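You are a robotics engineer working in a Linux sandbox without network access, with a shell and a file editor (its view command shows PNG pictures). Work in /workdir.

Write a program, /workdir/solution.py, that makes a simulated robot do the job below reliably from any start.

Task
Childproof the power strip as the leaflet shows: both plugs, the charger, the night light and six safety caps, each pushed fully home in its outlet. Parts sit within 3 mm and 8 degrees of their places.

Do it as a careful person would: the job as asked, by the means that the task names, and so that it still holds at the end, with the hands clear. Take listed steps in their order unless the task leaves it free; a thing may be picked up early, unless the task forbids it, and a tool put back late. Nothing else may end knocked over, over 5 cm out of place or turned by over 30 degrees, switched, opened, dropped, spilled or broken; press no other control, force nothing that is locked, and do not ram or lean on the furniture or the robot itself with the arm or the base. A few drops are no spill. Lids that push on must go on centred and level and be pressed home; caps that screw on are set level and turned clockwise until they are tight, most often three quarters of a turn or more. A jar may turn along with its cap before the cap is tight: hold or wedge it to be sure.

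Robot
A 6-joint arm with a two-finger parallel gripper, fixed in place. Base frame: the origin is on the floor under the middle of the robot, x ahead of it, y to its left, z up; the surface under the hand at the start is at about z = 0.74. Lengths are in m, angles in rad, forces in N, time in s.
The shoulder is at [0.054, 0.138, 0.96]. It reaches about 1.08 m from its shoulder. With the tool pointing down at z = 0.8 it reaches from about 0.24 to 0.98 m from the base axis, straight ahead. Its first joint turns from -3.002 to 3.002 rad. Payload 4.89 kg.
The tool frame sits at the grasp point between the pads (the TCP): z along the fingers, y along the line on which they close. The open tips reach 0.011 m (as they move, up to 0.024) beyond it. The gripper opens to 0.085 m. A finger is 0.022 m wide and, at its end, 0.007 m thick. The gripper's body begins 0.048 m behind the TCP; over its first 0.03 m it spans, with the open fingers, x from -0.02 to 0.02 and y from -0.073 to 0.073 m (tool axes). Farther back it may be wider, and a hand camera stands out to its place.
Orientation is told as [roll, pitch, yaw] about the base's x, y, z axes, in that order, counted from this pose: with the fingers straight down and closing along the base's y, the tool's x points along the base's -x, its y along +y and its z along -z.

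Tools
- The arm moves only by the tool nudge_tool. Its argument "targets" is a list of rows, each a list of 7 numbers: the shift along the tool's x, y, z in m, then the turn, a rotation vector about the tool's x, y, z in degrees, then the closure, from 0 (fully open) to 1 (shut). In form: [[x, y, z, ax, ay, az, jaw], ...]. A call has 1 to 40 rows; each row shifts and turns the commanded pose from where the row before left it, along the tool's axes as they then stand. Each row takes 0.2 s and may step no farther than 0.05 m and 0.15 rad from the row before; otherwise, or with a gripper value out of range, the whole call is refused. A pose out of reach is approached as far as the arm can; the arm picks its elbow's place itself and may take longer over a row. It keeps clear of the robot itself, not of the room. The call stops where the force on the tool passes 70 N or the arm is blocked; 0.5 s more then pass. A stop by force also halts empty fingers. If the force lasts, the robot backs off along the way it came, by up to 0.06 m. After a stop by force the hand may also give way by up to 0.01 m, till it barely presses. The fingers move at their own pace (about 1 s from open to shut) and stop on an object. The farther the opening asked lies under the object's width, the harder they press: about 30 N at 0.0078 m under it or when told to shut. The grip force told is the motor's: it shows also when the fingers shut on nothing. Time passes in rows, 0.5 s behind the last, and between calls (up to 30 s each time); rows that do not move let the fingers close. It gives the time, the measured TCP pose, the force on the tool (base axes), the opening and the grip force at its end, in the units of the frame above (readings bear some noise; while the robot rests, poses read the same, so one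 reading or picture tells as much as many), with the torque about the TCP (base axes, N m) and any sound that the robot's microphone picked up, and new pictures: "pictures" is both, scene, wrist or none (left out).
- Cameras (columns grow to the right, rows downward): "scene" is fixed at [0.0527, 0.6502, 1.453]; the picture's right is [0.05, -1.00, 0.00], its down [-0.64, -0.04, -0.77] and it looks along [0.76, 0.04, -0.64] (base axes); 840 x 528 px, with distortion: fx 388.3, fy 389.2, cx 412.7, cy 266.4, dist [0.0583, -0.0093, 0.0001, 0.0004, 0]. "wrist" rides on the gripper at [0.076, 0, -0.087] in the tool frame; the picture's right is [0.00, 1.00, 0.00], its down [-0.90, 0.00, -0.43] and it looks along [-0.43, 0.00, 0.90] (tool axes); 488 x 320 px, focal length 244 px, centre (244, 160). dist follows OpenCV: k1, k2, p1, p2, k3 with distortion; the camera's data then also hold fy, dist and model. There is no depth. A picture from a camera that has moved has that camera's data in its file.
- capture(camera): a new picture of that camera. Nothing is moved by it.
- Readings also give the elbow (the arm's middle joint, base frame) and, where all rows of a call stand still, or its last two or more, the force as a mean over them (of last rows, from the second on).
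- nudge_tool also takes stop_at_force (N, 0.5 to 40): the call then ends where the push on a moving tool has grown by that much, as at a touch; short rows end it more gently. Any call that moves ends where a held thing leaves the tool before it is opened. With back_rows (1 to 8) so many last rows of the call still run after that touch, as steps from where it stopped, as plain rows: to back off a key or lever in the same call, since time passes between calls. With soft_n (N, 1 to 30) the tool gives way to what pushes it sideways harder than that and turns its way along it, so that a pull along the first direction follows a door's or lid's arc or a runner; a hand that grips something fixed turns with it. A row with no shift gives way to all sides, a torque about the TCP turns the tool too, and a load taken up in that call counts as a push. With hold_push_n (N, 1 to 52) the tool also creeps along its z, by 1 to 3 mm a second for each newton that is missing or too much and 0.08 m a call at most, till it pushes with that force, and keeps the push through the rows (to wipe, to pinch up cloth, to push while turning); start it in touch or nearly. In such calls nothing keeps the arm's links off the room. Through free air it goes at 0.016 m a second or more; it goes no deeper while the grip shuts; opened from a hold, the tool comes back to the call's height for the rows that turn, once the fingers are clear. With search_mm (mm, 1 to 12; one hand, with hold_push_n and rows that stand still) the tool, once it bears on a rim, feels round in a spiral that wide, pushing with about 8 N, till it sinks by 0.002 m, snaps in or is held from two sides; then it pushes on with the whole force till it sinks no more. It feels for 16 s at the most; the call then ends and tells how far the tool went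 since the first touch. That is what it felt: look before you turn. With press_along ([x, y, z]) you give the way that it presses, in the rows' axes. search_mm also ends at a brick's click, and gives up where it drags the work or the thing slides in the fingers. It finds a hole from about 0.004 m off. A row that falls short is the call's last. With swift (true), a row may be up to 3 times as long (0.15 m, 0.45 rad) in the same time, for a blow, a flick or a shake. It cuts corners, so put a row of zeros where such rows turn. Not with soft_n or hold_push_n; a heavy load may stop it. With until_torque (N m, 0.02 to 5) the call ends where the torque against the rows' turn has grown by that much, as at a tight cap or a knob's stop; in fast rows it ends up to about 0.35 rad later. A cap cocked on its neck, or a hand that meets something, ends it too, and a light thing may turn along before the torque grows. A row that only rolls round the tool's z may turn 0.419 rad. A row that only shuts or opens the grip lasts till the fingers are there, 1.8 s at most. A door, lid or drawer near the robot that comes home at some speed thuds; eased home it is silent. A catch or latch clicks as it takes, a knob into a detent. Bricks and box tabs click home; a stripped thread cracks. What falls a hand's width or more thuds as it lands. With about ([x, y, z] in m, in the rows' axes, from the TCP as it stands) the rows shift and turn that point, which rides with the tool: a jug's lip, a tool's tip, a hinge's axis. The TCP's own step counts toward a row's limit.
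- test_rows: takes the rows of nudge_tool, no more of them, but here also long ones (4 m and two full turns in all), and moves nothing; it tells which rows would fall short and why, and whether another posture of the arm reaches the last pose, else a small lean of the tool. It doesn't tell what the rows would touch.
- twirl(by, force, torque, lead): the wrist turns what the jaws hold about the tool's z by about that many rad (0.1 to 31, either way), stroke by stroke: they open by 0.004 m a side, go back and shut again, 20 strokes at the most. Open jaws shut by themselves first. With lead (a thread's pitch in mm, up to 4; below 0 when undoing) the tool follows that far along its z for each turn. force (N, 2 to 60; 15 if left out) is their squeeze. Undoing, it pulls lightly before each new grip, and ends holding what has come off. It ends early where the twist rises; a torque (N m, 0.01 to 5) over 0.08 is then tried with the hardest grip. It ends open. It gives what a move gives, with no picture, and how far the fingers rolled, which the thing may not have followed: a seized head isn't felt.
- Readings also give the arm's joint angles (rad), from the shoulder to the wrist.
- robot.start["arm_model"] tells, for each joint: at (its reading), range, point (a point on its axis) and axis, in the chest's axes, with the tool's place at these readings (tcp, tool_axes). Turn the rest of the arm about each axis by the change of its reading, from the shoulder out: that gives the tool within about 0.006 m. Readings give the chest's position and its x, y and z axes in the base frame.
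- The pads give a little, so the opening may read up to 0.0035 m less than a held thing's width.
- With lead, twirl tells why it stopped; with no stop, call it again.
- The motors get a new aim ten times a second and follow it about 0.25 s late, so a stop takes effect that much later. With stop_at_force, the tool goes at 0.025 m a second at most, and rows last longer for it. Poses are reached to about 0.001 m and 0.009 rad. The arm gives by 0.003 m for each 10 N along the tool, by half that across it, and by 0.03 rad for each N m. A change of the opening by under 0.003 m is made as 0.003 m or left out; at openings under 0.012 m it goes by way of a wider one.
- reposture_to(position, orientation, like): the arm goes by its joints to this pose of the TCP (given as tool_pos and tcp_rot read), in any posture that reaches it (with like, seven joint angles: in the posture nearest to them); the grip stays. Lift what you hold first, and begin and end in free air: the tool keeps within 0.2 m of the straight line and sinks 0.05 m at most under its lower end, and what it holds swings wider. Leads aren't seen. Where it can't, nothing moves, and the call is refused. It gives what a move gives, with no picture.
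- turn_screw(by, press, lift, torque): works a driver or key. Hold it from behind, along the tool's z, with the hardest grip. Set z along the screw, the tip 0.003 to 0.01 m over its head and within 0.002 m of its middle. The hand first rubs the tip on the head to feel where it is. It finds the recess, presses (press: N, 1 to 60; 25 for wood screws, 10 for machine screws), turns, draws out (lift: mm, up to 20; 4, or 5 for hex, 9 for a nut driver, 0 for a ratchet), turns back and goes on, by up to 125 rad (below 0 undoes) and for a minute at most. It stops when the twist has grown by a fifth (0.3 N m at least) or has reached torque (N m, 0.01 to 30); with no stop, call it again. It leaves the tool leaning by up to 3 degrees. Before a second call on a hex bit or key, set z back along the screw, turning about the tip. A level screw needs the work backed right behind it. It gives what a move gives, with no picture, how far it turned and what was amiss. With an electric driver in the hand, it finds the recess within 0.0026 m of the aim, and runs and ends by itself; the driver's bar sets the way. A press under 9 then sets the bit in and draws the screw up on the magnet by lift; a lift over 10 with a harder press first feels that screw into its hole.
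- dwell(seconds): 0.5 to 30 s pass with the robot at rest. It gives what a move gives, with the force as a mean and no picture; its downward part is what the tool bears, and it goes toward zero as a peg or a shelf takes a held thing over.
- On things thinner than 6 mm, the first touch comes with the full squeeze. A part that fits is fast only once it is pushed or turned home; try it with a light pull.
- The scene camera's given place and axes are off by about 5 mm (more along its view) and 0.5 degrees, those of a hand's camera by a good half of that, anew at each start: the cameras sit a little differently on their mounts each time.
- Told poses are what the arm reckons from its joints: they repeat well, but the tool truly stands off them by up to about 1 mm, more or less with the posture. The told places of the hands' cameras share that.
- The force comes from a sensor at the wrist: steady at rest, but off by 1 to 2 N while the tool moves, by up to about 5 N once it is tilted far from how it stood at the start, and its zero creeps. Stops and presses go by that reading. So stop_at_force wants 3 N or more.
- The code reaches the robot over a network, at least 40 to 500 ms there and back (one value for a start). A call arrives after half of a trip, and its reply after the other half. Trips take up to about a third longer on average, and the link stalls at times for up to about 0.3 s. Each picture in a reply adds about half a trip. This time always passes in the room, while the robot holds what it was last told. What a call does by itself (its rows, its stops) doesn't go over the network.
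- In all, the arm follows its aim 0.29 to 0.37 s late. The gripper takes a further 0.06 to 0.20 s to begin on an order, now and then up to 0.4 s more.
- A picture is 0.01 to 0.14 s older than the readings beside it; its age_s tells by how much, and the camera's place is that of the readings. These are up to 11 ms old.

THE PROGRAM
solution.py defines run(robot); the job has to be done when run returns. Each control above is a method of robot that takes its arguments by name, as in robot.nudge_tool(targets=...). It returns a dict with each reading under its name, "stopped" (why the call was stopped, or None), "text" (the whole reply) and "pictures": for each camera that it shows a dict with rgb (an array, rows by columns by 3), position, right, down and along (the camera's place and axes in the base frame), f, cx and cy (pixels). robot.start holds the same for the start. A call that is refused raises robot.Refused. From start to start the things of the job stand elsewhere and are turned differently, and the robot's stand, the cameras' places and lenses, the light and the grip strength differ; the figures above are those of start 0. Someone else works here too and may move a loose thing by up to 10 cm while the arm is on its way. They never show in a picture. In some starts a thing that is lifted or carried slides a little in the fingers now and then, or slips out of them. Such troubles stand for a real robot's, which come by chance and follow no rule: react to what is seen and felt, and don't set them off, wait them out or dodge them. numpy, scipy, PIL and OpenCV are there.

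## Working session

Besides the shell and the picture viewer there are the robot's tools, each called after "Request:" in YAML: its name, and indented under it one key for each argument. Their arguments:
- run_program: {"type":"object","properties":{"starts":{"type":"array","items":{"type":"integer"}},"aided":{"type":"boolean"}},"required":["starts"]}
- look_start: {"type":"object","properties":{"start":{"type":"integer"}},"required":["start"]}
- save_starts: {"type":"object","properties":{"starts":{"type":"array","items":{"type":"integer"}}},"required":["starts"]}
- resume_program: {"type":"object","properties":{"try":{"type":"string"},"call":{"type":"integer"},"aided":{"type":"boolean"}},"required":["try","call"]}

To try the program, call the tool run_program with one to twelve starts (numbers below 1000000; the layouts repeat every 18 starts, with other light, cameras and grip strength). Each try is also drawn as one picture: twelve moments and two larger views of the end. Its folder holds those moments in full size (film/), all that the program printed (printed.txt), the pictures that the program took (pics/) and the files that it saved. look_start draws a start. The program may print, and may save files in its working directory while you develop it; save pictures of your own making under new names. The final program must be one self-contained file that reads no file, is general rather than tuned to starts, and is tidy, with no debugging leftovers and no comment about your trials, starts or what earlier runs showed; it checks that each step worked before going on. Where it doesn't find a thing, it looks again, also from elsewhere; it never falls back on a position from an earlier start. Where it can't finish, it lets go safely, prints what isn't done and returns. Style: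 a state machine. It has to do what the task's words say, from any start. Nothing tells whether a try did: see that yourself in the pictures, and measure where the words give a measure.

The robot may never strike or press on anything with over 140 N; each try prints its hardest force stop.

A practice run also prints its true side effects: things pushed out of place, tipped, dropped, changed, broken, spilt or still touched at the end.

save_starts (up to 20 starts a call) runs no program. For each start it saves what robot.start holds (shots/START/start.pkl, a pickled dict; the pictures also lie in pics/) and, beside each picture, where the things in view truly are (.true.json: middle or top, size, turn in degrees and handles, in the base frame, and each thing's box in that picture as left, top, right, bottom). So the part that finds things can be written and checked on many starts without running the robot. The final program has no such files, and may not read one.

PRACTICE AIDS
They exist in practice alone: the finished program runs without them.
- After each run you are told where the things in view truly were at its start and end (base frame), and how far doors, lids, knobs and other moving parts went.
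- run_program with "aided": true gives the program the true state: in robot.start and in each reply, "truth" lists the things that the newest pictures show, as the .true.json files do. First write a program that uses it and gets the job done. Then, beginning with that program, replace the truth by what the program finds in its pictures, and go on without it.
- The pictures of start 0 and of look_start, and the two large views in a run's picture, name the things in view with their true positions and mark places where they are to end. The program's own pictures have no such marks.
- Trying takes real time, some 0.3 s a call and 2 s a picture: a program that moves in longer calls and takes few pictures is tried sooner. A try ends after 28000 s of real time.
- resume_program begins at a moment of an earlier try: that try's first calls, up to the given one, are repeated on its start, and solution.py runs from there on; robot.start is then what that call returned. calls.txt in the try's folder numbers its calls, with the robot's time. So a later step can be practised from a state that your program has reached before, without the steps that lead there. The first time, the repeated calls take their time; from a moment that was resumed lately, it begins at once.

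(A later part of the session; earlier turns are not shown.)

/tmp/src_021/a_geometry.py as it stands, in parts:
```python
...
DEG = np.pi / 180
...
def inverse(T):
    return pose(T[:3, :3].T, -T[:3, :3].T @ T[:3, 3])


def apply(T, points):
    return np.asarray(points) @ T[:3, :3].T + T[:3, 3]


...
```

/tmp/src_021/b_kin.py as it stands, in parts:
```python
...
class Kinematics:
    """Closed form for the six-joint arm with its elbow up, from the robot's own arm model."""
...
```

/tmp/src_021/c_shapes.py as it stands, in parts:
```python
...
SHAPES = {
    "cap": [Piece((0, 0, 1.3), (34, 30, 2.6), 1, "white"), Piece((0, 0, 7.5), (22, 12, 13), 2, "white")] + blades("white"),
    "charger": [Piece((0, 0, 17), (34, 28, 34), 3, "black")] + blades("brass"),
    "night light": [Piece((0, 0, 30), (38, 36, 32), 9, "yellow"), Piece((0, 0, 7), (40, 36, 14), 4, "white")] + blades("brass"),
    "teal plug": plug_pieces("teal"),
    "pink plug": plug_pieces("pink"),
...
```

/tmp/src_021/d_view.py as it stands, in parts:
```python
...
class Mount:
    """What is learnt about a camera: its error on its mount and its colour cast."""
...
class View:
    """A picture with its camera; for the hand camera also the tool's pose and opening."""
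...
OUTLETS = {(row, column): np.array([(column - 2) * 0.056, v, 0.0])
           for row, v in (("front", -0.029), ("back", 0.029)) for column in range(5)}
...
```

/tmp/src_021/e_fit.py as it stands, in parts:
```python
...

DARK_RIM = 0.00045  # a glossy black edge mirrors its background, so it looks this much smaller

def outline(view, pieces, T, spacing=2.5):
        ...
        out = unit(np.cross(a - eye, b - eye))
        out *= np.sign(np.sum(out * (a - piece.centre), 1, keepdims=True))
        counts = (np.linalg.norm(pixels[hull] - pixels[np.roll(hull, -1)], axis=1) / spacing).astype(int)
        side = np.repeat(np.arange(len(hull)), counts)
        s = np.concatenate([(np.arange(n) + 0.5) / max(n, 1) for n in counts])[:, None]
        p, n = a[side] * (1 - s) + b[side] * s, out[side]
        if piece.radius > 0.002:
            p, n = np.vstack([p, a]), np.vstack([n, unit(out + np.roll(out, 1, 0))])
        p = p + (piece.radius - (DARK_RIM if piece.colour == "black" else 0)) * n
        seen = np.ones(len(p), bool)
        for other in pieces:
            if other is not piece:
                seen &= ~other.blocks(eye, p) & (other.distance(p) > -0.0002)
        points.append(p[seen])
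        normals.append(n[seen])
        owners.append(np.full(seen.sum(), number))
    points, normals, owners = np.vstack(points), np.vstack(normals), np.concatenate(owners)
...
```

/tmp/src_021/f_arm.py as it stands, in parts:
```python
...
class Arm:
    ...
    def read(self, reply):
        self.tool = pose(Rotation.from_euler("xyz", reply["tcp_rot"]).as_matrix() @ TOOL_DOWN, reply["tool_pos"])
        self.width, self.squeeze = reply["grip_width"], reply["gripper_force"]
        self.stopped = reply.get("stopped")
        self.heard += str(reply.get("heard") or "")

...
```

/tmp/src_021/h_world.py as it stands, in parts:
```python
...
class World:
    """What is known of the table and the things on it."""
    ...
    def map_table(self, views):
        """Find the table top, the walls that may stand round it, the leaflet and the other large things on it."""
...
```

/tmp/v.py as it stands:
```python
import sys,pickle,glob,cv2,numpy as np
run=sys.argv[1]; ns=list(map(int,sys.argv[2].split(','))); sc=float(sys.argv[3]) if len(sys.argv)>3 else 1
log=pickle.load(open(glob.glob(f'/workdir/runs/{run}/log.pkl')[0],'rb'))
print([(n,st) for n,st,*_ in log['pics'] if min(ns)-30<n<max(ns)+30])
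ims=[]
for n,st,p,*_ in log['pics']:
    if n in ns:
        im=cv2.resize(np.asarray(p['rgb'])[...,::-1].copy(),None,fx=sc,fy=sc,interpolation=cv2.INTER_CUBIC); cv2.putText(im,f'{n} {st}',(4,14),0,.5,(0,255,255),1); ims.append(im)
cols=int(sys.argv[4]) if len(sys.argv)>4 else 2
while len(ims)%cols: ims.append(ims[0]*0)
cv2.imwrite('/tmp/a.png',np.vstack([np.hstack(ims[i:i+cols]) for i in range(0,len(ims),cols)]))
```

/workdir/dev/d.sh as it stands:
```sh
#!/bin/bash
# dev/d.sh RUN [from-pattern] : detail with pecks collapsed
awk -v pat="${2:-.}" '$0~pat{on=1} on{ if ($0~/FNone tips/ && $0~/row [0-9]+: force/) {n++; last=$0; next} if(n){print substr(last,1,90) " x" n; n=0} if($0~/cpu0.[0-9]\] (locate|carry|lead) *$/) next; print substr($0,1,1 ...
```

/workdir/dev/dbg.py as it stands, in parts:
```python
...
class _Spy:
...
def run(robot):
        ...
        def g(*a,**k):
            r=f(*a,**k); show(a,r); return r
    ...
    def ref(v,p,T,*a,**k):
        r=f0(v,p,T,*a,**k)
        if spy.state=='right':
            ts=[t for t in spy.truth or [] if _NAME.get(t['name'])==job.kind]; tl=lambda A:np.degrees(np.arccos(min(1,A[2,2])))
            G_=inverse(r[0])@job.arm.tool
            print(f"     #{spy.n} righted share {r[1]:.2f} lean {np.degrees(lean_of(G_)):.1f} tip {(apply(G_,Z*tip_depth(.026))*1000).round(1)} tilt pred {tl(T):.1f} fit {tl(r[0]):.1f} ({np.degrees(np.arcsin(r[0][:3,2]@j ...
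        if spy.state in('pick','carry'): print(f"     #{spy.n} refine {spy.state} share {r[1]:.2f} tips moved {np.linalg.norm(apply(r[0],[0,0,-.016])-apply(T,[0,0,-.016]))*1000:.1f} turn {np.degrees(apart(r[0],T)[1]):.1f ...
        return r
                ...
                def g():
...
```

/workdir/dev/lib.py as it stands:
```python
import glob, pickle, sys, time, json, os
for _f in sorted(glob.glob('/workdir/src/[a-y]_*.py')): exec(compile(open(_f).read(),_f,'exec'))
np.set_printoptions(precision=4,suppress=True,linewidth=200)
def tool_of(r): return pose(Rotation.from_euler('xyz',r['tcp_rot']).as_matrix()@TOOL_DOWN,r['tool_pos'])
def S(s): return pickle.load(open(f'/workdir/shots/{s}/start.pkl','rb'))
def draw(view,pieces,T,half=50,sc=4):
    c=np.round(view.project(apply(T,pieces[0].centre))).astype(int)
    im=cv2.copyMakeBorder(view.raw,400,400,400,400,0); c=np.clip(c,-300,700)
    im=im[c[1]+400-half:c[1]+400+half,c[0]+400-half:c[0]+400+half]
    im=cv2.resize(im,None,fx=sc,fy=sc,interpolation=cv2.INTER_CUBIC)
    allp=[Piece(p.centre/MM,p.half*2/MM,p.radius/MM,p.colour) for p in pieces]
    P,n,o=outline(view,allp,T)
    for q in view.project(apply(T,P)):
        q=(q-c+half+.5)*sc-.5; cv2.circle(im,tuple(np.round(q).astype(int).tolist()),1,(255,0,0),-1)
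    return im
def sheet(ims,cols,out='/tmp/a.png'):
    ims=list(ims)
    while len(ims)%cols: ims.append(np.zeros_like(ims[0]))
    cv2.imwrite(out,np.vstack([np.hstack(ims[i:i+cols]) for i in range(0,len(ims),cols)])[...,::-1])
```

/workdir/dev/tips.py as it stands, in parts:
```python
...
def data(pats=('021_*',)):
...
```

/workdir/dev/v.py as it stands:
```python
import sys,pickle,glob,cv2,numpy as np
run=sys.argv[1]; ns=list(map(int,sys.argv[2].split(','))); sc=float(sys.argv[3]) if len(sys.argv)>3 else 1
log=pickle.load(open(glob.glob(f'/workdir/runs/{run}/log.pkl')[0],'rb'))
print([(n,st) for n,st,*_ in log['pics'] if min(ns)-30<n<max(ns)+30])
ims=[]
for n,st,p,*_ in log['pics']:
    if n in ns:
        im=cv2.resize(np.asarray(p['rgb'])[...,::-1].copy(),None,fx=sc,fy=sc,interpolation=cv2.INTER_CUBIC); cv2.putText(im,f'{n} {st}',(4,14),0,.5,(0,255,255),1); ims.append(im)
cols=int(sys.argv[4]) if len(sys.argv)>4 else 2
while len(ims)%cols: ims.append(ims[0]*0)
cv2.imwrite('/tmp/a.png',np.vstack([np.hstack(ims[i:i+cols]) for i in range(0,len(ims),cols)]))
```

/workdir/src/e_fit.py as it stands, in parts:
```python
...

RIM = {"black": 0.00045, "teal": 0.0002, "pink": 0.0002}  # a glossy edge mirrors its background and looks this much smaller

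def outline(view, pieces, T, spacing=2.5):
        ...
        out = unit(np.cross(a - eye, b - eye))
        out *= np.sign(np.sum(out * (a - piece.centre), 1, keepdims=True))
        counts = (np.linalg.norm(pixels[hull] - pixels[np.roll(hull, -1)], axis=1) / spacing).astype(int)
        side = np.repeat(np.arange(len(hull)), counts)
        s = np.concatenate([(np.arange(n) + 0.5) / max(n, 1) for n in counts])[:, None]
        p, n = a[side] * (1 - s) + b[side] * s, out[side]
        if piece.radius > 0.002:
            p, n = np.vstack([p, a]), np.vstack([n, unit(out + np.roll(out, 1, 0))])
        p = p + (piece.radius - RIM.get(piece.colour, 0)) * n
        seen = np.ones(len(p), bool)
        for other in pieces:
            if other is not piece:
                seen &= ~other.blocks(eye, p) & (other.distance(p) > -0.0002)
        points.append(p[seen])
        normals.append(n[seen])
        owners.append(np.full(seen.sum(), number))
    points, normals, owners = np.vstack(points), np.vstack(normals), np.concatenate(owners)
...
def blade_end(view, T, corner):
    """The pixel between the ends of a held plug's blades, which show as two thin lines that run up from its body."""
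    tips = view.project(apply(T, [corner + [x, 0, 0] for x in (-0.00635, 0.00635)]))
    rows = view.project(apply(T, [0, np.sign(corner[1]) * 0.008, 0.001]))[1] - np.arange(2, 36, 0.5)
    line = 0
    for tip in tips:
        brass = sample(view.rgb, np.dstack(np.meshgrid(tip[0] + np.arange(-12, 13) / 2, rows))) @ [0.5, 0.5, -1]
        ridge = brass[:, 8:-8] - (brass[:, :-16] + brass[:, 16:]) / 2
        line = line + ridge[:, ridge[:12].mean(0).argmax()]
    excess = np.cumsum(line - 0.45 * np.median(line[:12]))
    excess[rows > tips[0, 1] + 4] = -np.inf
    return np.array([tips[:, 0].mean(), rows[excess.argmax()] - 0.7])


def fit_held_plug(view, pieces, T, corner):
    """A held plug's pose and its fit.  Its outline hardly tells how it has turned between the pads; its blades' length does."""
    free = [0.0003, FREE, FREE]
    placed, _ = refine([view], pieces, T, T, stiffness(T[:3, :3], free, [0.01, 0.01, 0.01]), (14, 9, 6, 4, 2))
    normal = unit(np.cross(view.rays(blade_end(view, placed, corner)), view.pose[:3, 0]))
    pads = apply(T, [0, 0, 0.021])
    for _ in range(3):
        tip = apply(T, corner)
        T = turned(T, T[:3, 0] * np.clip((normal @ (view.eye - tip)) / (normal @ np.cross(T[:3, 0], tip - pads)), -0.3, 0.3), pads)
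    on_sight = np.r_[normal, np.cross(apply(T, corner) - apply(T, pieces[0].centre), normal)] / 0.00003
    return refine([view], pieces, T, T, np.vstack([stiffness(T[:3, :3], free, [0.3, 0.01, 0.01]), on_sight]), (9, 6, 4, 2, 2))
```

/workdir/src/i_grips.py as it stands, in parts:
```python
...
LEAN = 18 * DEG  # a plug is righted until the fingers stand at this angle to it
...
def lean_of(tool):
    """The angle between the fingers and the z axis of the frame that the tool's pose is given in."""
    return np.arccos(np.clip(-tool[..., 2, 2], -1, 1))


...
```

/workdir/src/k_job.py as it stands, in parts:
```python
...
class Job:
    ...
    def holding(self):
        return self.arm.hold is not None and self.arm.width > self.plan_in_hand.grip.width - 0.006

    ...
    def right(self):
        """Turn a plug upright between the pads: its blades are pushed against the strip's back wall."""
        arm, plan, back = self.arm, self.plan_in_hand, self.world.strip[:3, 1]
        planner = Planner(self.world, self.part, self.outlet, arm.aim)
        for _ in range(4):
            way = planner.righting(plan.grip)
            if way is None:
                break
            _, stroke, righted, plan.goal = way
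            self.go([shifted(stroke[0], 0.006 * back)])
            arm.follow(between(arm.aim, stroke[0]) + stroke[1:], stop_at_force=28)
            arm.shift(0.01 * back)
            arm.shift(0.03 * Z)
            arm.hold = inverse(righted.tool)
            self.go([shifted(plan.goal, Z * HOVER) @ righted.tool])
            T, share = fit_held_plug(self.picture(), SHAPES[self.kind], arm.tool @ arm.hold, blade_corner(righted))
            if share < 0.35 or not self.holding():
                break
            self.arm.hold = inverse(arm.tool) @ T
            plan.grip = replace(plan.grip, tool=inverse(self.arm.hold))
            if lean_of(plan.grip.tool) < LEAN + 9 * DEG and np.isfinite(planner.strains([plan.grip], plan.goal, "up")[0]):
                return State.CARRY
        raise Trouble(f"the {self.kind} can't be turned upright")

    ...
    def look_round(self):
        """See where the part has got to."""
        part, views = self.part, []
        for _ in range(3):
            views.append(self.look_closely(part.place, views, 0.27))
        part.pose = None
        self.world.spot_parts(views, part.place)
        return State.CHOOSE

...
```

View /tmp/a.png

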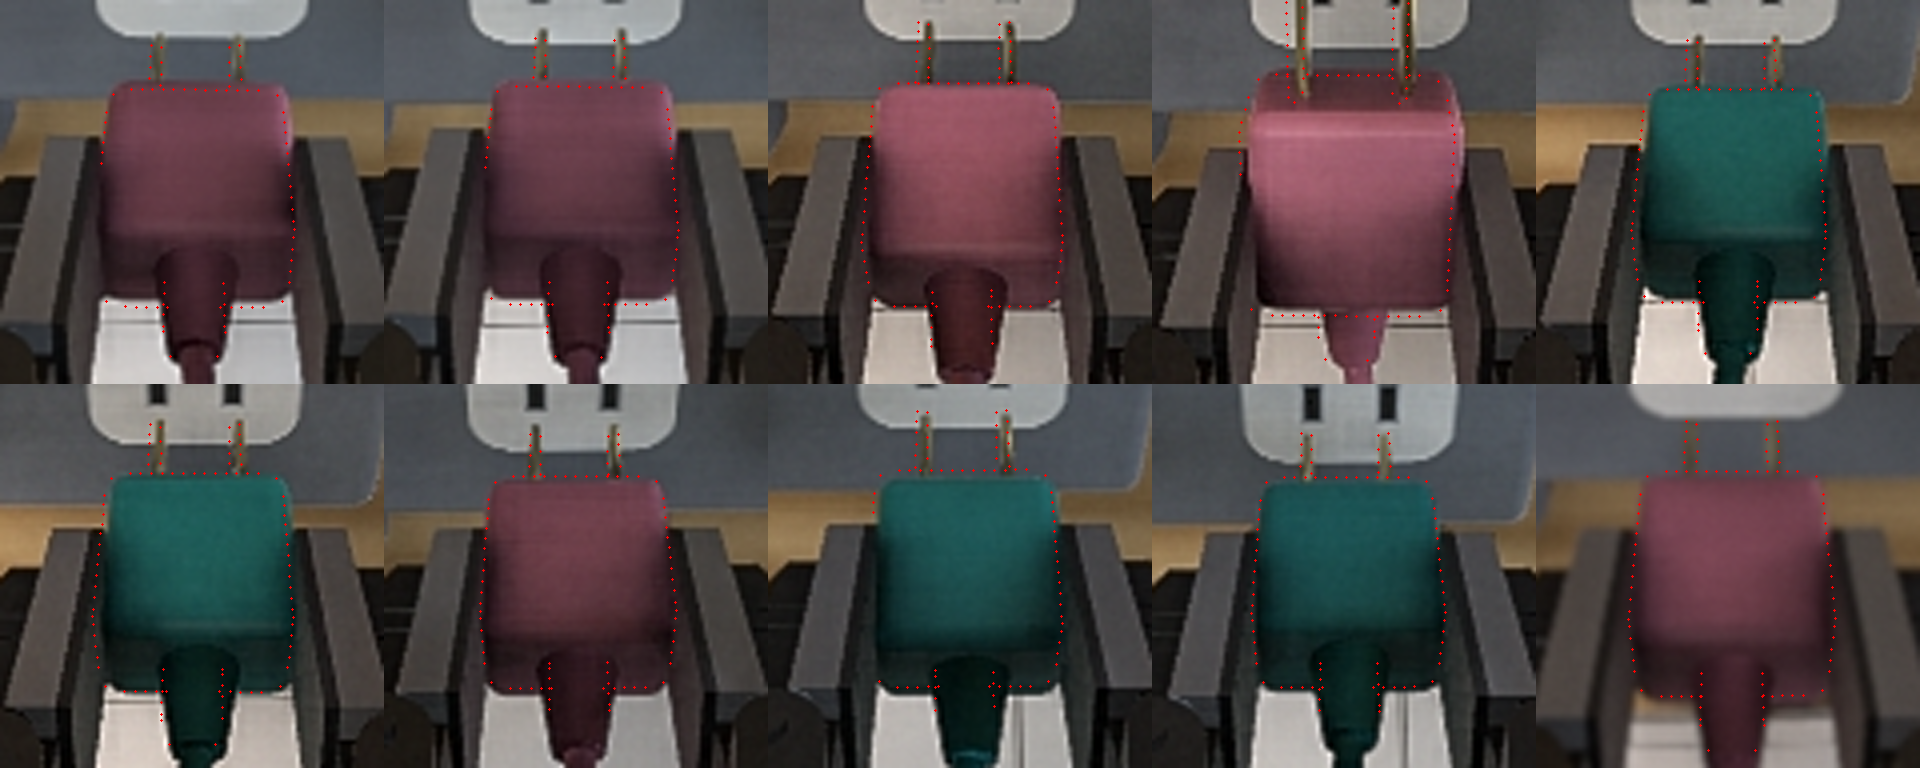

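```bash
cd /workdir && sed -i 's/excess\[rows > tips\[0, 1\] + 4\] = -np.inf/pass/' src/e_fit.py && cat > /tmp/t.py <<'E'
exec(open('/workdir/dev/tips.py').read().split("if __name__")[0])
D=data(('022_*',)); 
for FREE,rim in ((.004,0),(.004,.0001),(.01,.0002)):
  RIM['teal']=RIM['pink']=rim; E=[]
  for d in D:
    s=d['strip']; T0=d['pred']
    corner=np.array([0,np.sign(apply(inverse(T0),d['view'].eye)[1])*.0032,-.016])
    T,share=fit_held_plug(d['view'],SHAPES[d['kind']],T0,corner)
    tilt=np.degrees(np.arcsin(T[:3,2]@s[:3,1])); e=(apply(T,[0,0,.012])-apply(d['true'],[0,0,.012]))@s[:3,:3]*1000
    if d['tilt']<30: E.append([np.sign(tilt)*d['tilt'],tilt-np.sign(tilt)*d['tilt'],*e[1:],share])
  print(FREE,rim,np.mean(E,0).round(2),np.std(E,0).round(2))
  if rim==.0001: print(np.round(E,1).T[:2])
E
python3 /tmp/t.py; dev/d.sh 022_start43 "#80[0-9]" | head -30
```

```text
0.004 0 [-0.6  -1.07  0.43 -0.13  0.82] [5.03 1.67 1.31 1.12 0.06]
0.004 0.0001 [-0.57 -1.44 -0.11  0.28  0.81] [5.03 1.62 1.26 1.09 0.06]
[[ -4.   -5.  -14.  -17.    1.   -1.   -1.   -2.   -7.    2.    8.    3.    2.    2.    6.    1.    1.    1.   -1.   -3.   -0.   -5.  -12.    2.   -5.    4.    2.    1.    1.    3.   -1.   -7.
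   -8.   -4.    3.    3.   -2.    4.   -1.   -9.   -9.    7.    4.    5.    4.    2.    2.   -1.   -1.   10.    3.   -0.   -0.   -4.    3.    2.    2.   -1.   -1.   -2. ]
 [ -1.1  -3.1   0.6  -0.2  -0.3  -0.2  -4.4  -5.1  -0.1  -0.   -6.5   0.2  -0.2  -0.3  -2.7   0.5  -0.7  -0.8   0.5   0.   -0.6  -1.3  -0.1  -1.4   0.1  -0.5  -1.   -0.   -0.   -2.9  -5.6  -1.8
   -3.2   2.6  -2.1  -2.1   1.1  -2.6  -2.6  -2.2  -1.7  -1.2  -1.1  -2.1  -1.5  -1.7  -1.5  -2.   -2.5  -3.4  -1.2  -1.6  -2.2  -2.7  -1.5  -1.9  -0.8   0.2  -2.9  -3.2]]
0.01 0.0002 [-0.63 -1.28  0.02  0.18  0.82] [5.03 1.58 1.33 1.02 0.05]
[1695s #805-805 cpu0.0] choose ('back', 4) ('pink plug', array([0.866, 0.128, 0.75 ]), 0.84) loose 6
   #809 recognise pink plug n2 share 0.81 at [0.85  0.121 0.749] tilt 90.0 err [-0.4  0.9 -0.2] yaw 0.8 truetilt 90
[1701s #809-809 cpu1.9] plan final True sq True w26 m0.70 tilt 10>80 to [0.836 0.28  0.771]
     #812 refine pick share 0.87 tips moved 0.8 turn 0.9
[1716s #809-815 cpu0.1] pick w26.1 F43.5
     #818 FNone tips [-0.2  4.9 13.9] f[9.9, 11.8, 0.6] w26.1  
     #822 righted share 0.51 lean 17.9 tip [-0.3 -0.3 13.8] tilt pred 0.3 fit 0.3 (0.0) true 6 err [-0.4 -2.4  1.9]
     #822 righted share 0.52 lean 56.9 tip [-0.  -2.9 13.8] tilt pred 22.6 fit 39.1 (39.1) true 6 err [-0.1 -5.5  4. ]
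     #824 FNone tips [-0.3 13.8 -1.2] f[10.2, 9.4, -3.6] w26.1  
     #828 righted share 0.37 lean 18.0 tip [-0.3  0.7 12.9] tilt pred 0.1 fit 0.1 (0.1) true 1 err [-0.4 -1.7  2.8]
     #828 righted share 0.57 lean 49.3 tip [-0.1 -2.7 12.2] tilt pred 26.5 fit 31.4 (31.4) true 1 err [-0.2 -4.8  4.8]
     #830 FNone tips [-0.1 17.7 -3.6] f[9.7, 8.2, -3.7] w26.1  
     #834 righted share 0.40 lean 18.0 tip [-0.3  0.2 12. ] tilt pred 0.1 fit 0.1 (0.0) true 1 err [-0.7 -2.8  3. ]
     #834 righted share 0.40 lean 45.7 tip [-0.1 -3.1 11.5] tilt pred 25.2 fit 27.8 (27.7) true 1 err [-0.4 -5.5  4.9]
     #836 FNone tips [-0.2 18.9 -3.8] f[6.5, 6.1, -1.1] w26.1  
     #840 righted share 0.44 lean 18.0 tip [-0.4 -0.5 11.3] tilt pred 0.0 fit 0.1 (0.0) true 1 err [-0.6 -3.2  3.8]
     #840 righted share 0.39 lean 43.8 tip [-0.1 -4.  11. ] tilt pred 24.3 fit 25.8 (25.8) true 1 err [-0.4 -5.8  5.8]
[1763s #816-840 cpu1.1] right 
right: the pink plug can't be turned upright
     #843 FNone tips [ 121.  -106.3  -13.9] f[0.4, 1.6, 0.6] w26.1  stopped in row 2: forc x1
     #844 F1.5 tips [ 121.1 -106.2  -14. ] f[0.4, 1.5, 2.1] w26.1  
[1775s #840-846 cpu0.1] recover 
[1787s #846-853 cpu0.6] look_round 
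   TRUE pink plug [240. -55. -22.] tilt 90 map [([240.0, -51.0, -21.0], 0.85)]
[1787s #853-853 cpu0.0] choose ('back', 4) ('pink plug', array([0.87 , 0.133, 0.75 ]), 0.85) loose 6
   #857 recognise pink plug n2 share 0.89 at [0.856 0.125 0.749] tilt 90.0 err [-0.1  0.2 -0.1] yaw -0.0 truetilt 90
[1794s #857-857 cpu2.2] plan final True sq True w26 m0.89 tilt 0>90 to [0.836 0.28  0.771]
     #860 refine pick share 0.93 tips moved 0.5 turn 0.2
[1807s #857-863 cpu0.1] pick w26.1 F40.9
     #866 FNone tips [-0.7 32.6 -4.2] f[-0.4, -1.6, -1.1] w26.1  stopped in row 8: force;  x1
```

```bash
cd /workdir && python3 - <<'E'
p='src/e_fit.py'; s=open(p).read()
s=s.replace('RIM = {"black": 0.00045, "teal": 0.0002, "pink": 0.0002}  # a glossy edge mirrors its background and looks this much smaller',
"DARK_RIM = 0.00045  # a glossy black edge mirrors its background, so it looks this much smaller")
s=s.replace('RIM.get(piece.colour, 0)','(DARK_RIM if piece.colour == "black" else 0)')
s=s.replace("free = [0.0003, FREE, FREE]","free = [0.0003, 0.004, 0.004]").replace("    pass\n","").replace("rows[excess.argmax()] - 0.7","rows[excess.argmax()] - 1.1")
open(p,'w').write(s)
E
dev/d.sh 022_start43 "#866" | head -16;  grep -n "stopped in row.*force" runs/022_*/detail.txt | grep -v "fing" | grep tips | awk '{print}' | grep -B0 "w2[56]" | cut -c1-140 | head; grep -n "^86[4-7]" runs/022_start43/calls.txt | cut -c1-400; python3 dev/v.py 022_start43 860,870 1.5 2
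```

```text
     #866 FNone tips [-0.7 32.6 -4.2] f[-0.4, -1.6, -1.1] w26.1  stopped in row 8: force;  x1
     #870 righted share 0.56 lean 18.1 tip [-0.1 -3.9 13.5] tilt pred 0.2 fit 0.3 (0.3) true 65 err [ 0.4  5.  -3.3]
     #870 righted share 0.49 lean 55.3 tip [-0.4 -7.1 16.4] tilt pred 34.3 fit 37.5 (37.5) true 65 err [ 0.2  0.7 -1.1]
     #872 FNone tips [ 0.2  9.3 -1. ] f[-0.1, -0.9, -1.0] w26.1  
     #876 righted share 0.58 lean 18.1 tip [-0.4 -4.9 13. ] tilt pred 0.4 fit 0.5 (0.4) true 66 err [-0.5  4.  -2.9]
     #876 righted share 0.59 lean 52.8 tip [-0.5 -8.  15.9] tilt pred 32.3 fit 35.2 (35.2) true 66 err [-0.5  0.1 -0.6]
     #878 FNone tips [ 0.2 11.1 -1.1] f[-0.6, 0.1, -1.1] w26.1  
     #882 righted share 0.59 lean 18.1 tip [-0.6 -5.8 12.3] tilt pred 0.6 fit 0.7 (0.7) true 67 err [-0.9  3.6 -3.1]
     #882 righted share 0.58 lean 53.1 tip [-0.6 -8.9 15.8] tilt pred 32.1 fit 35.7 (35.7) true 67 err [-0.9 -0.1 -0.7]
     #884 FNone tips [ 0.3 11.  -0.7] f[-0.3, -1.5, -0.8] w26.1  
     #888 righted share 0.68 lean 18.1 tip [-0.7 -6.8 11.8] tilt pred 0.3 fit 0.4 (0.4) true 67 err [-1.2  1.9 -2.5]
     #888 righted share 0.60 lean 50.3 tip [-0.6 -9.7 15.2] tilt pred 29.0 fit 32.6 (32.6) true 67 err [-1.1 -1.2 -0.3]
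[1853s #864-888 cpu1.1] right 
right: the pink plug can't be turned upright
[1863s #888-893 cpu0.0] recover 
[1875s #893-900 cpu0.6] look_round 
runs/022_start41/detail.txt:319:     #606 FNone tips [174.9  14.   -5.4] f[-0.4, 0.4, 2.7] w26.0  stopped in row 3: force; 
runs/022_start41/detail.txt:362:     #683 FNone tips [-35.1 -15.2   6.3] f[-0.4, 0.9, 1.9] w26.0  stopped in row 8: force; 
runs/022_start41/detail.txt:378:     #711 FNone tips [-190.    74.3  -28.4] f[-0.6, 0.9, 1.6] w26.0  stopped in row 5: force; 
runs/022_start41/detail.txt:401:     #755 FNone tips [-268.6 -183.3  -20.6] f[-0.8, 0.7, 2.3] w26.0  stopped in row 5: force; 
--
runs/022_start43/detail.txt:431:     #794 FNone tips [ 104.2 -108.9   -9.9] f[1.0, 0.7, 0.0] w26.1  stopped in row 3: force; 
runs/022_start43/detail.txt:457:     #843 FNone tips [ 121.  -106.3  -13.9] f[0.4, 1.6, 0.6] w26.1  stopped in row 2: force; 
runs/022_start43/detail.txt:469:     #866 FNone tips [-0.7 32.6 -4.2] f[-0.4, -1.6, -1.1] w26.1  stopped in row 8: force; 
runs/022_start43/detail.txt:495:     #927 FNone tips [-1.1 33.3 -5.2] f[0.3, -1.4, -0.7] w26.1  stopped in row 7: force; 
runs/022_start43/detail.txt:528:     #982 FNone tips [-174.8   72.   -12.1] f[1.9, -0.4, -1.1] w26.1  stopped in row 3: force; 
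864:864 1809.4 s nudge_tool
865:865 1811.8 s nudge_tool
866:866 1814.2 s nudge_tool
867:867 1815.3 s nudge_tool
[(834, 'right'), (840, 'right'), (849, 'look_round'), (851, 'look_round'), (853, 'look_round'), (855, 'locate'), (857, 'locate'), (860, 'pick'), (870, 'right'), (876, 'right'), (882, 'right'), (888, 'right'), (896, 'look_round'), (898, 'look_round')]
```

View /tmp/a.png

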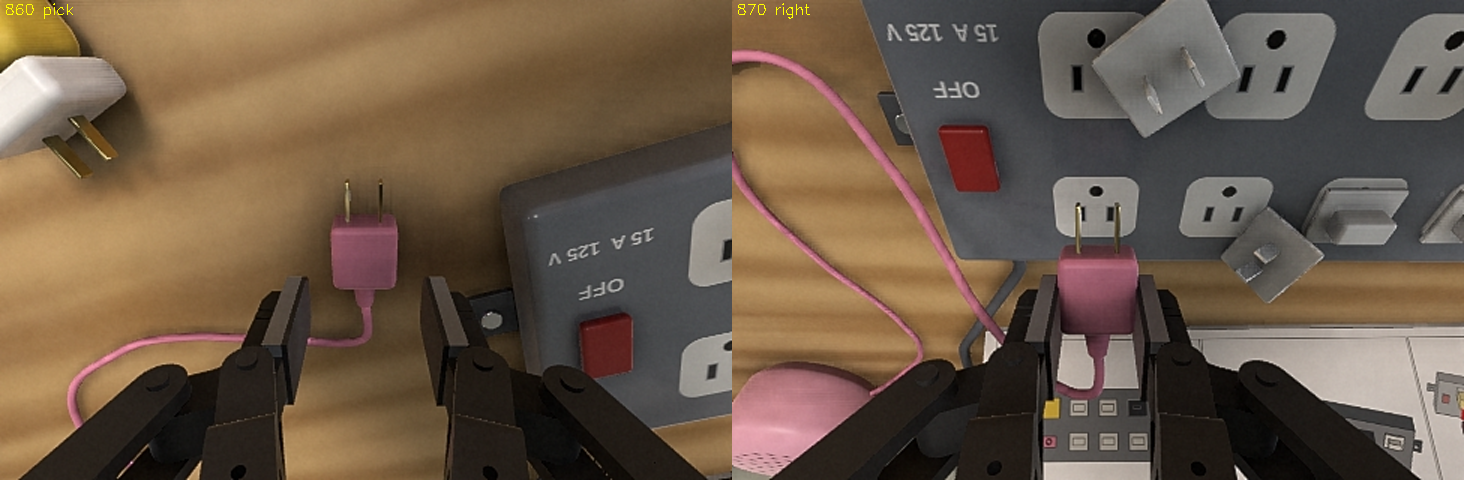

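```bash
cd /workdir && python3 - <<'E'
p='src/k_job.py'; s=open(p).read()
s=s.replace("stop_at_force=28","stop_at_force=40")
s=s.replace('''            if share < 0.35 or not self.holding():
                break
''','''            if share < 0.35 or lean_of(inverse(T) @ arm.tool) > LEAN + 22 * DEG or not self.holding():
                break
''')
s=s.replace("for _ in range(4):\n            way = planner.righting","for _ in range(3):\n            way = planner.righting")
open(p,'w').write(s)
s=open('dev/dbg.py').read()
s=s.replace("if spy.state=='right':","if spy.state=='right' and len(a[1])==7:")
open('dev/dbg.py','w').write(s)
E
for r in 41 43 44 47; do echo == $r; grep -h "DROP\|TRUE\|recognise.*\|^[a-z]*: " runs/022_start$r/detail.txt | awk '/DROP|left the/{n=0} n++<4' | grep -v "carry: dropped\|plug" | cut -c1-135 | sed 's/at \[0[^]]*\]//'; done
```

```text
== 41
   #35 recognise cap n2 share 0.91  tilt 0.1 err [-0.9 -1.8  1.4] yaw 0.2 truetilt 0
carry: a move fell short: stopped in row 7: the held thing left the tool; e is now the measured one
   TRUE cap [-41. -96. -17.] tilt 0 map [([-42.0, -98.0, -14.0], 0.93)]
   TRUE cap [-110. -136.  -17.] tilt 0 map [([-110.0, -138.0, -14.0], 0.93)]
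   #55 recognise cap n2 share 0.86  tilt 0.0 err [-0.8 -1.   1.8] yaw -0.5 truetilt 0
   DROP cap at [-23.  -8.  32.]
   TRUE cap [-22.  -9.  15.] tilt 0 map [([-22.0, -7.0, 15.0], 0.92)]
   #106 recognise cap n2 share 0.92  tilt 0.0 err [-0.1 -1.   1.9] yaw 0.4 truetilt 0
carry: a move fell short: stopped in row 11: the held thing left the tool; e is now the measured one
   TRUE cap [-121. -163.  -21.] tilt 52 map [([-119.0, -165.0, -14.0], 0.81)]
   #155 recognise cap n2 share 0.78  tilt 54.6 err [-1.1 -2.   1.4] yaw 0.6 truetilt 52
   #183 recognise cap n2 share 0.95  tilt 51.6 err [-0.7 -1.9  1. ] yaw 0.6 truetilt 52
   DROP cap at [-121.  -55.   41.]
   #204 recognise cap n2 share 0.86  tilt 129.8 err [-1.2 -1.1  1.5] yaw -0.0 truetilt 129
   #222 recognise cap n2 share 0.82  tilt 54.6 err [-1.2 -1.7  1.2] yaw 0.9 truetilt 52
   DROP cap at [-41. -27.  32.]
   TRUE cap [-41. -29.  14.] tilt 57 map [([-42.0, -27.0, 15.0], 0.92)]
   #302 recognise cap n2 share 0.89  tilt 0.1 err [-0.3 -1.5  2.1] yaw -0.1 truetilt 0
   DROP cap at [ 88. -43.  38.]
   #381 recognise cap n2 share 0.77  tilt 130.0 err [-1.5 -1.6  1.5] yaw 0.3 truetilt 129
   #397 recognise cap n2 share 0.69  tilt 54.6 err [-1.2 -0.4  1.1] yaw 0.1 truetilt 52
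   DROP night light at [ 74. -41.  38.]
   #464 recognise night light n2 share 0.79  tilt 90.2 err [-1.1 -1.3  0.4] yaw 0.1 truetilt 90
   #493 recognise charger n2 share 0.70  tilt 90.1 err [-1.9 -0.2  0.5] yaw 0.0 truetilt 90
   DROP charger at [-43. -18.  36.]
   TRUE charger [ 3.  5. 16.] tilt 91 map []
   #516 recognise charger n2 share 0.00  tilt 180.0 err [-53.2  18.5   9. ] yaw -29.0 truetilt 91
== 43
   #35 recognise cap n2 share 0.91  tilt 0.0 err [-0.8  0.3  0.6] yaw 0.2 truetilt 0
   DROP cap at [-25. -23.  34.]
   TRUE cap [-26. -95. -16.] tilt 180 map [([-27.0, -93.0, -14.0], 0.92)]
   #57 recognise cap n2 share 0.86  tilt 180.0 err [-1.   1.1  0.6] yaw 0.2 truetilt 180
   DROP cap at [-44.  21.  38.]
   TRUE cap [39. 42. 15.] tilt 129 map []
   #140 recognise cap n2 share 0.92  tilt 0.1 err [-0.6  1.3  0.7] yaw -0.2 truetilt 0
   DROP cap at [-109.  -60.   40.]
   TRUE cap [-189. -117.  -16.] tilt 180 map [([-188.0, -116.0, -14.0], 0.92)]
   #252 recognise cap n2 share 0.90  tilt 180.0 err [-0.7  0.5  0.4] yaw 0.2 truetilt 180
   DROP cap at [-45. -59.  32.]
   #337 recognise cap n2 share 0.06  tilt 60.0 err [27.  24.7 14.3] yaw -31.5 truetilt 0
   #339 recognise cap n3 share 0.08  tilt 120.0 err [35.  26.  16.6] yaw -5.2 truetilt 0
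   DROP cap at [ 27. -52.  40.]
   TRUE cap [39. 42. 15.] tilt 129 map []
   TRUE cap [110. -41.  15.] tilt 129 map []
   DROP night light at [150. -30.  39.]
   TRUE night light [ 328. -145.  -13.] tilt 90 map [([332.0, -158.0, -10.0], 0.68)]
   #554 recognise night light n2 share 0.91  tilt 90.1 err [-0.6  0.7  0.1] yaw -0.6 truetilt 90
   DROP charger at [-57. -21.  36.]
   #660 recognise charger n2 share 0.57  tilt 73.7 err [ -1.4 -10.2  -0.3] yaw 4.6 truetilt 90
   #662 recognise charger n3 share 0.76  tilt 90.0 err [ 10.7 -11.    0.2] yaw -85.6 truetilt 90
== 44
   #35 recognise cap n2 share 0.84  tilt 47.7 err [0.9 0.5 2. ] yaw -0.2 truetilt 48
   DROP cap at [-63. -40.  46.]
   #56 recognise cap n2 share 0.86  tilt 0.1 err [-0.5  0.5  2. ] yaw -0.3 truetilt 0
   #87 recognise cap n2 share 0.95  tilt 179.9 err [-0.1  0.6  1.3] yaw 0.1 truetilt 180
   DROP cap at [ 10. -21.  46.]
   TRUE cap [ 34. -31.  11.] tilt 52 map [([11.0, -21.0, 15.0], 0.84)]
   #140 recognise cap n2 share 0.92  tilt 0.1 err [1.  0.5 1.8] yaw -0.0 truetilt 0
   DROP cap at [38. 19. 46.]
   TRUE cap [ 34. -31.  11.] tilt 52 map [([11.0, -21.0, 15.0], 0.84)]
   TRUE cap [33. 33. 13.] tilt 49 map [([39.0, 18.0, 15.0], 0.93)]
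   DROP cap at [-99. -27.  40.]
   TRUE cap [-82. -43.  14.] tilt 57 map [([-99.0, -27.0, 15.0], 0.93)]
   #259 recognise cap n2 share 0.93  tilt 0.1 err [-0.2  0.7  1.7] yaw 0.3 truetilt 0
   DROP cap at [  2. -40.  40.]
   TRUE cap [ 36. -29.  11.] tilt 52 map []
   TRUE cap [-23. -20.  15.] tilt 180 map [([-24.0, -20.0, 18.0], 0.71)]
   DROP cap at [ 27. -28.  46.]
   TRUE cap [ 49. -31.  14.] tilt 57 map [([28.0, -29.0, 15.0], 0.93)]
   TRUE cap [27. -7. 14.] tilt 57 map [([28.0, -29.0, 15.0], 0.93)]
   DROP night light at [ 87. -51.  45.]
   TRUE night light [ 75. -30.  18.] tilt 90 map [([66.0, -13.0, 22.0], 0.72)]
   #515 recognise night light n2 share 0.62  tilt 90.3 err [0.5 1.5 1.1] yaw -1.2 truetilt 90
== 47
   #33 recognise cap n2 share 0.94  tilt 0.1 err [0.3 0.2 0.6] yaw -0.4 truetilt 0
   DROP cap at [-46.  -7.  49.]
   TRUE cap [11. 27. 15.] tilt 180 map []
   #53 recognise cap n2 share 0.95  tilt 0.1 err [ 0.3 -0.3  1.3] yaw -0.2 truetilt 0
   DROP cap at [-28. -18.  44.]
   TRUE cap [11. 27. 15.] tilt 180 map []
   TRUE cap [-88.   2.  14.] tilt 129 map []
   DROP cap at [42. 34. 31.]
   TRUE cap [53. 22. 11.] tilt 52 map [([42.0, 33.0, 15.0], 0.94), ([14.0, 28.0, 15.0], 0.71)]
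   TRUE cap [15. 28. 15.] tilt 180 map [([42.0, 33.0, 15.0], 0.94), ([14.0, 28.0, 15.0], 0.71)]
   DROP cap at [-141.  -57.   33.]
   #312 recognise cap n2 share 0.94  tilt 179.9 err [1.2 0.8 0.9] yaw 0.5 truetilt 180
   #328 recognise cap n2 share 0.91  tilt 130.2 err [-0.2  1.   1.1] yaw 0.6 truetilt 129
   DROP cap at [-40. -33.  34.]
   TRUE cap [15. 28. 15.] tilt 180 map [([42.0, 33.0, 15.0], 0.94), ([14.0, 29.0, 14.0], 0.71)]
   TRUE cap [-19. -25.  14.] tilt 57 map [([-40.0, -33.0, 15.0], 0.86)]
   DROP cap at [ 40. -25.  40.]
   TRUE cap [ 23. -35.  14.] tilt 57 map [([41.0, -24.0, 15.0], 0.93), ([25.0, -41.0, 18.0], 0.66)]
   TRUE cap [53. 22. 11.] tilt 52 map [([42.0, 33.0, 15.0], 0.94)]
   DROP night light at [113. -62.  34.]
   TRUE night light [ 148. -105.  -14.] tilt 90 map [([149.0, -120.0, -10.0], 0.63)]
   #481 recognise night light n2 share 0.69  tilt 90.3 err [1.  0.4 0.1] yaw -0.6 truetilt 90
```

```bash
cd /workdir && cat > dev/dr.py <<'E'
exec(open('/workdir/dev/lib.py').read())
NAME={'safety cap':'cap','phone charger':'charger','night light':'night light','baby monitor plug':'teal plug','sound machine plug':'pink plug'}
def load(run):
    log=pickle.load(open(f'/workdir/runs/{run}/log.pkl','rb')); m=Mount(log['error'],log['gain'])
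    w=World(Kinematics(log['start']),log['strip'])
    views={n:(st,View(p,m,tool,wd)) for n,st,p,tool,wd,h in log['pics']}
    w.map_table([v for st,v in views.values() if st=='survey'][:7])
    return log,w,views
def groups(log,views,states=('look_round',)):
    out=[]; last=-9; ls=None
    for n,(st,v) in views.items():
        if st in states:
            if n-last>3 or st!=ls or (st=='look_round' and len(out[-1])>=NV): out.append([])
            out[-1].append(n); last=n; ls=st
    return out
NV=3
def loose_truth(log,w,ns):
    ts={}
    for n in ns:
        for t in log['extra'][n]['truth'] or []:
            if t['name'] in NAME:
                q=apply(inverse(w.strip),t['centre'])
                seated=t['tilt']<4 and min(np.linalg.norm(q[:2]-o[:2]) for o in OUTLETS.values())<.003 and (q[2]<.005 or t['name']!='safety cap')
                if not seated: ts[tuple(t['centre'])]=(NAME[t['name']],np.array(t['centre']),t['tilt'],q)
    return list(ts.values())
E
python3 - <<'E'
exec(open('/workdir/dev/dr.py').read())
ims=[]
for run,near in (('022_start47',100),('022_start44',425),('022_start41',510),('022_start43',655)):
    log,w,views=load(run); g=min(groups(log,views),key=lambda g:abs(g[0]-near)); print(run,g)
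    ims+=[cv2.resize(views[n][1].raw[:230,70:418],None,fx=1.6,fy=1.6,interpolation=cv2.INTER_CUBIC) for n in g[:3]]
sheet(ims,3)
E
```

```text
022_start47 [98, 100, 102]
022_start44 [422, 424, 426]
022_start41 [508, 510, 512]
022_start43 [652, 654, 656]
```

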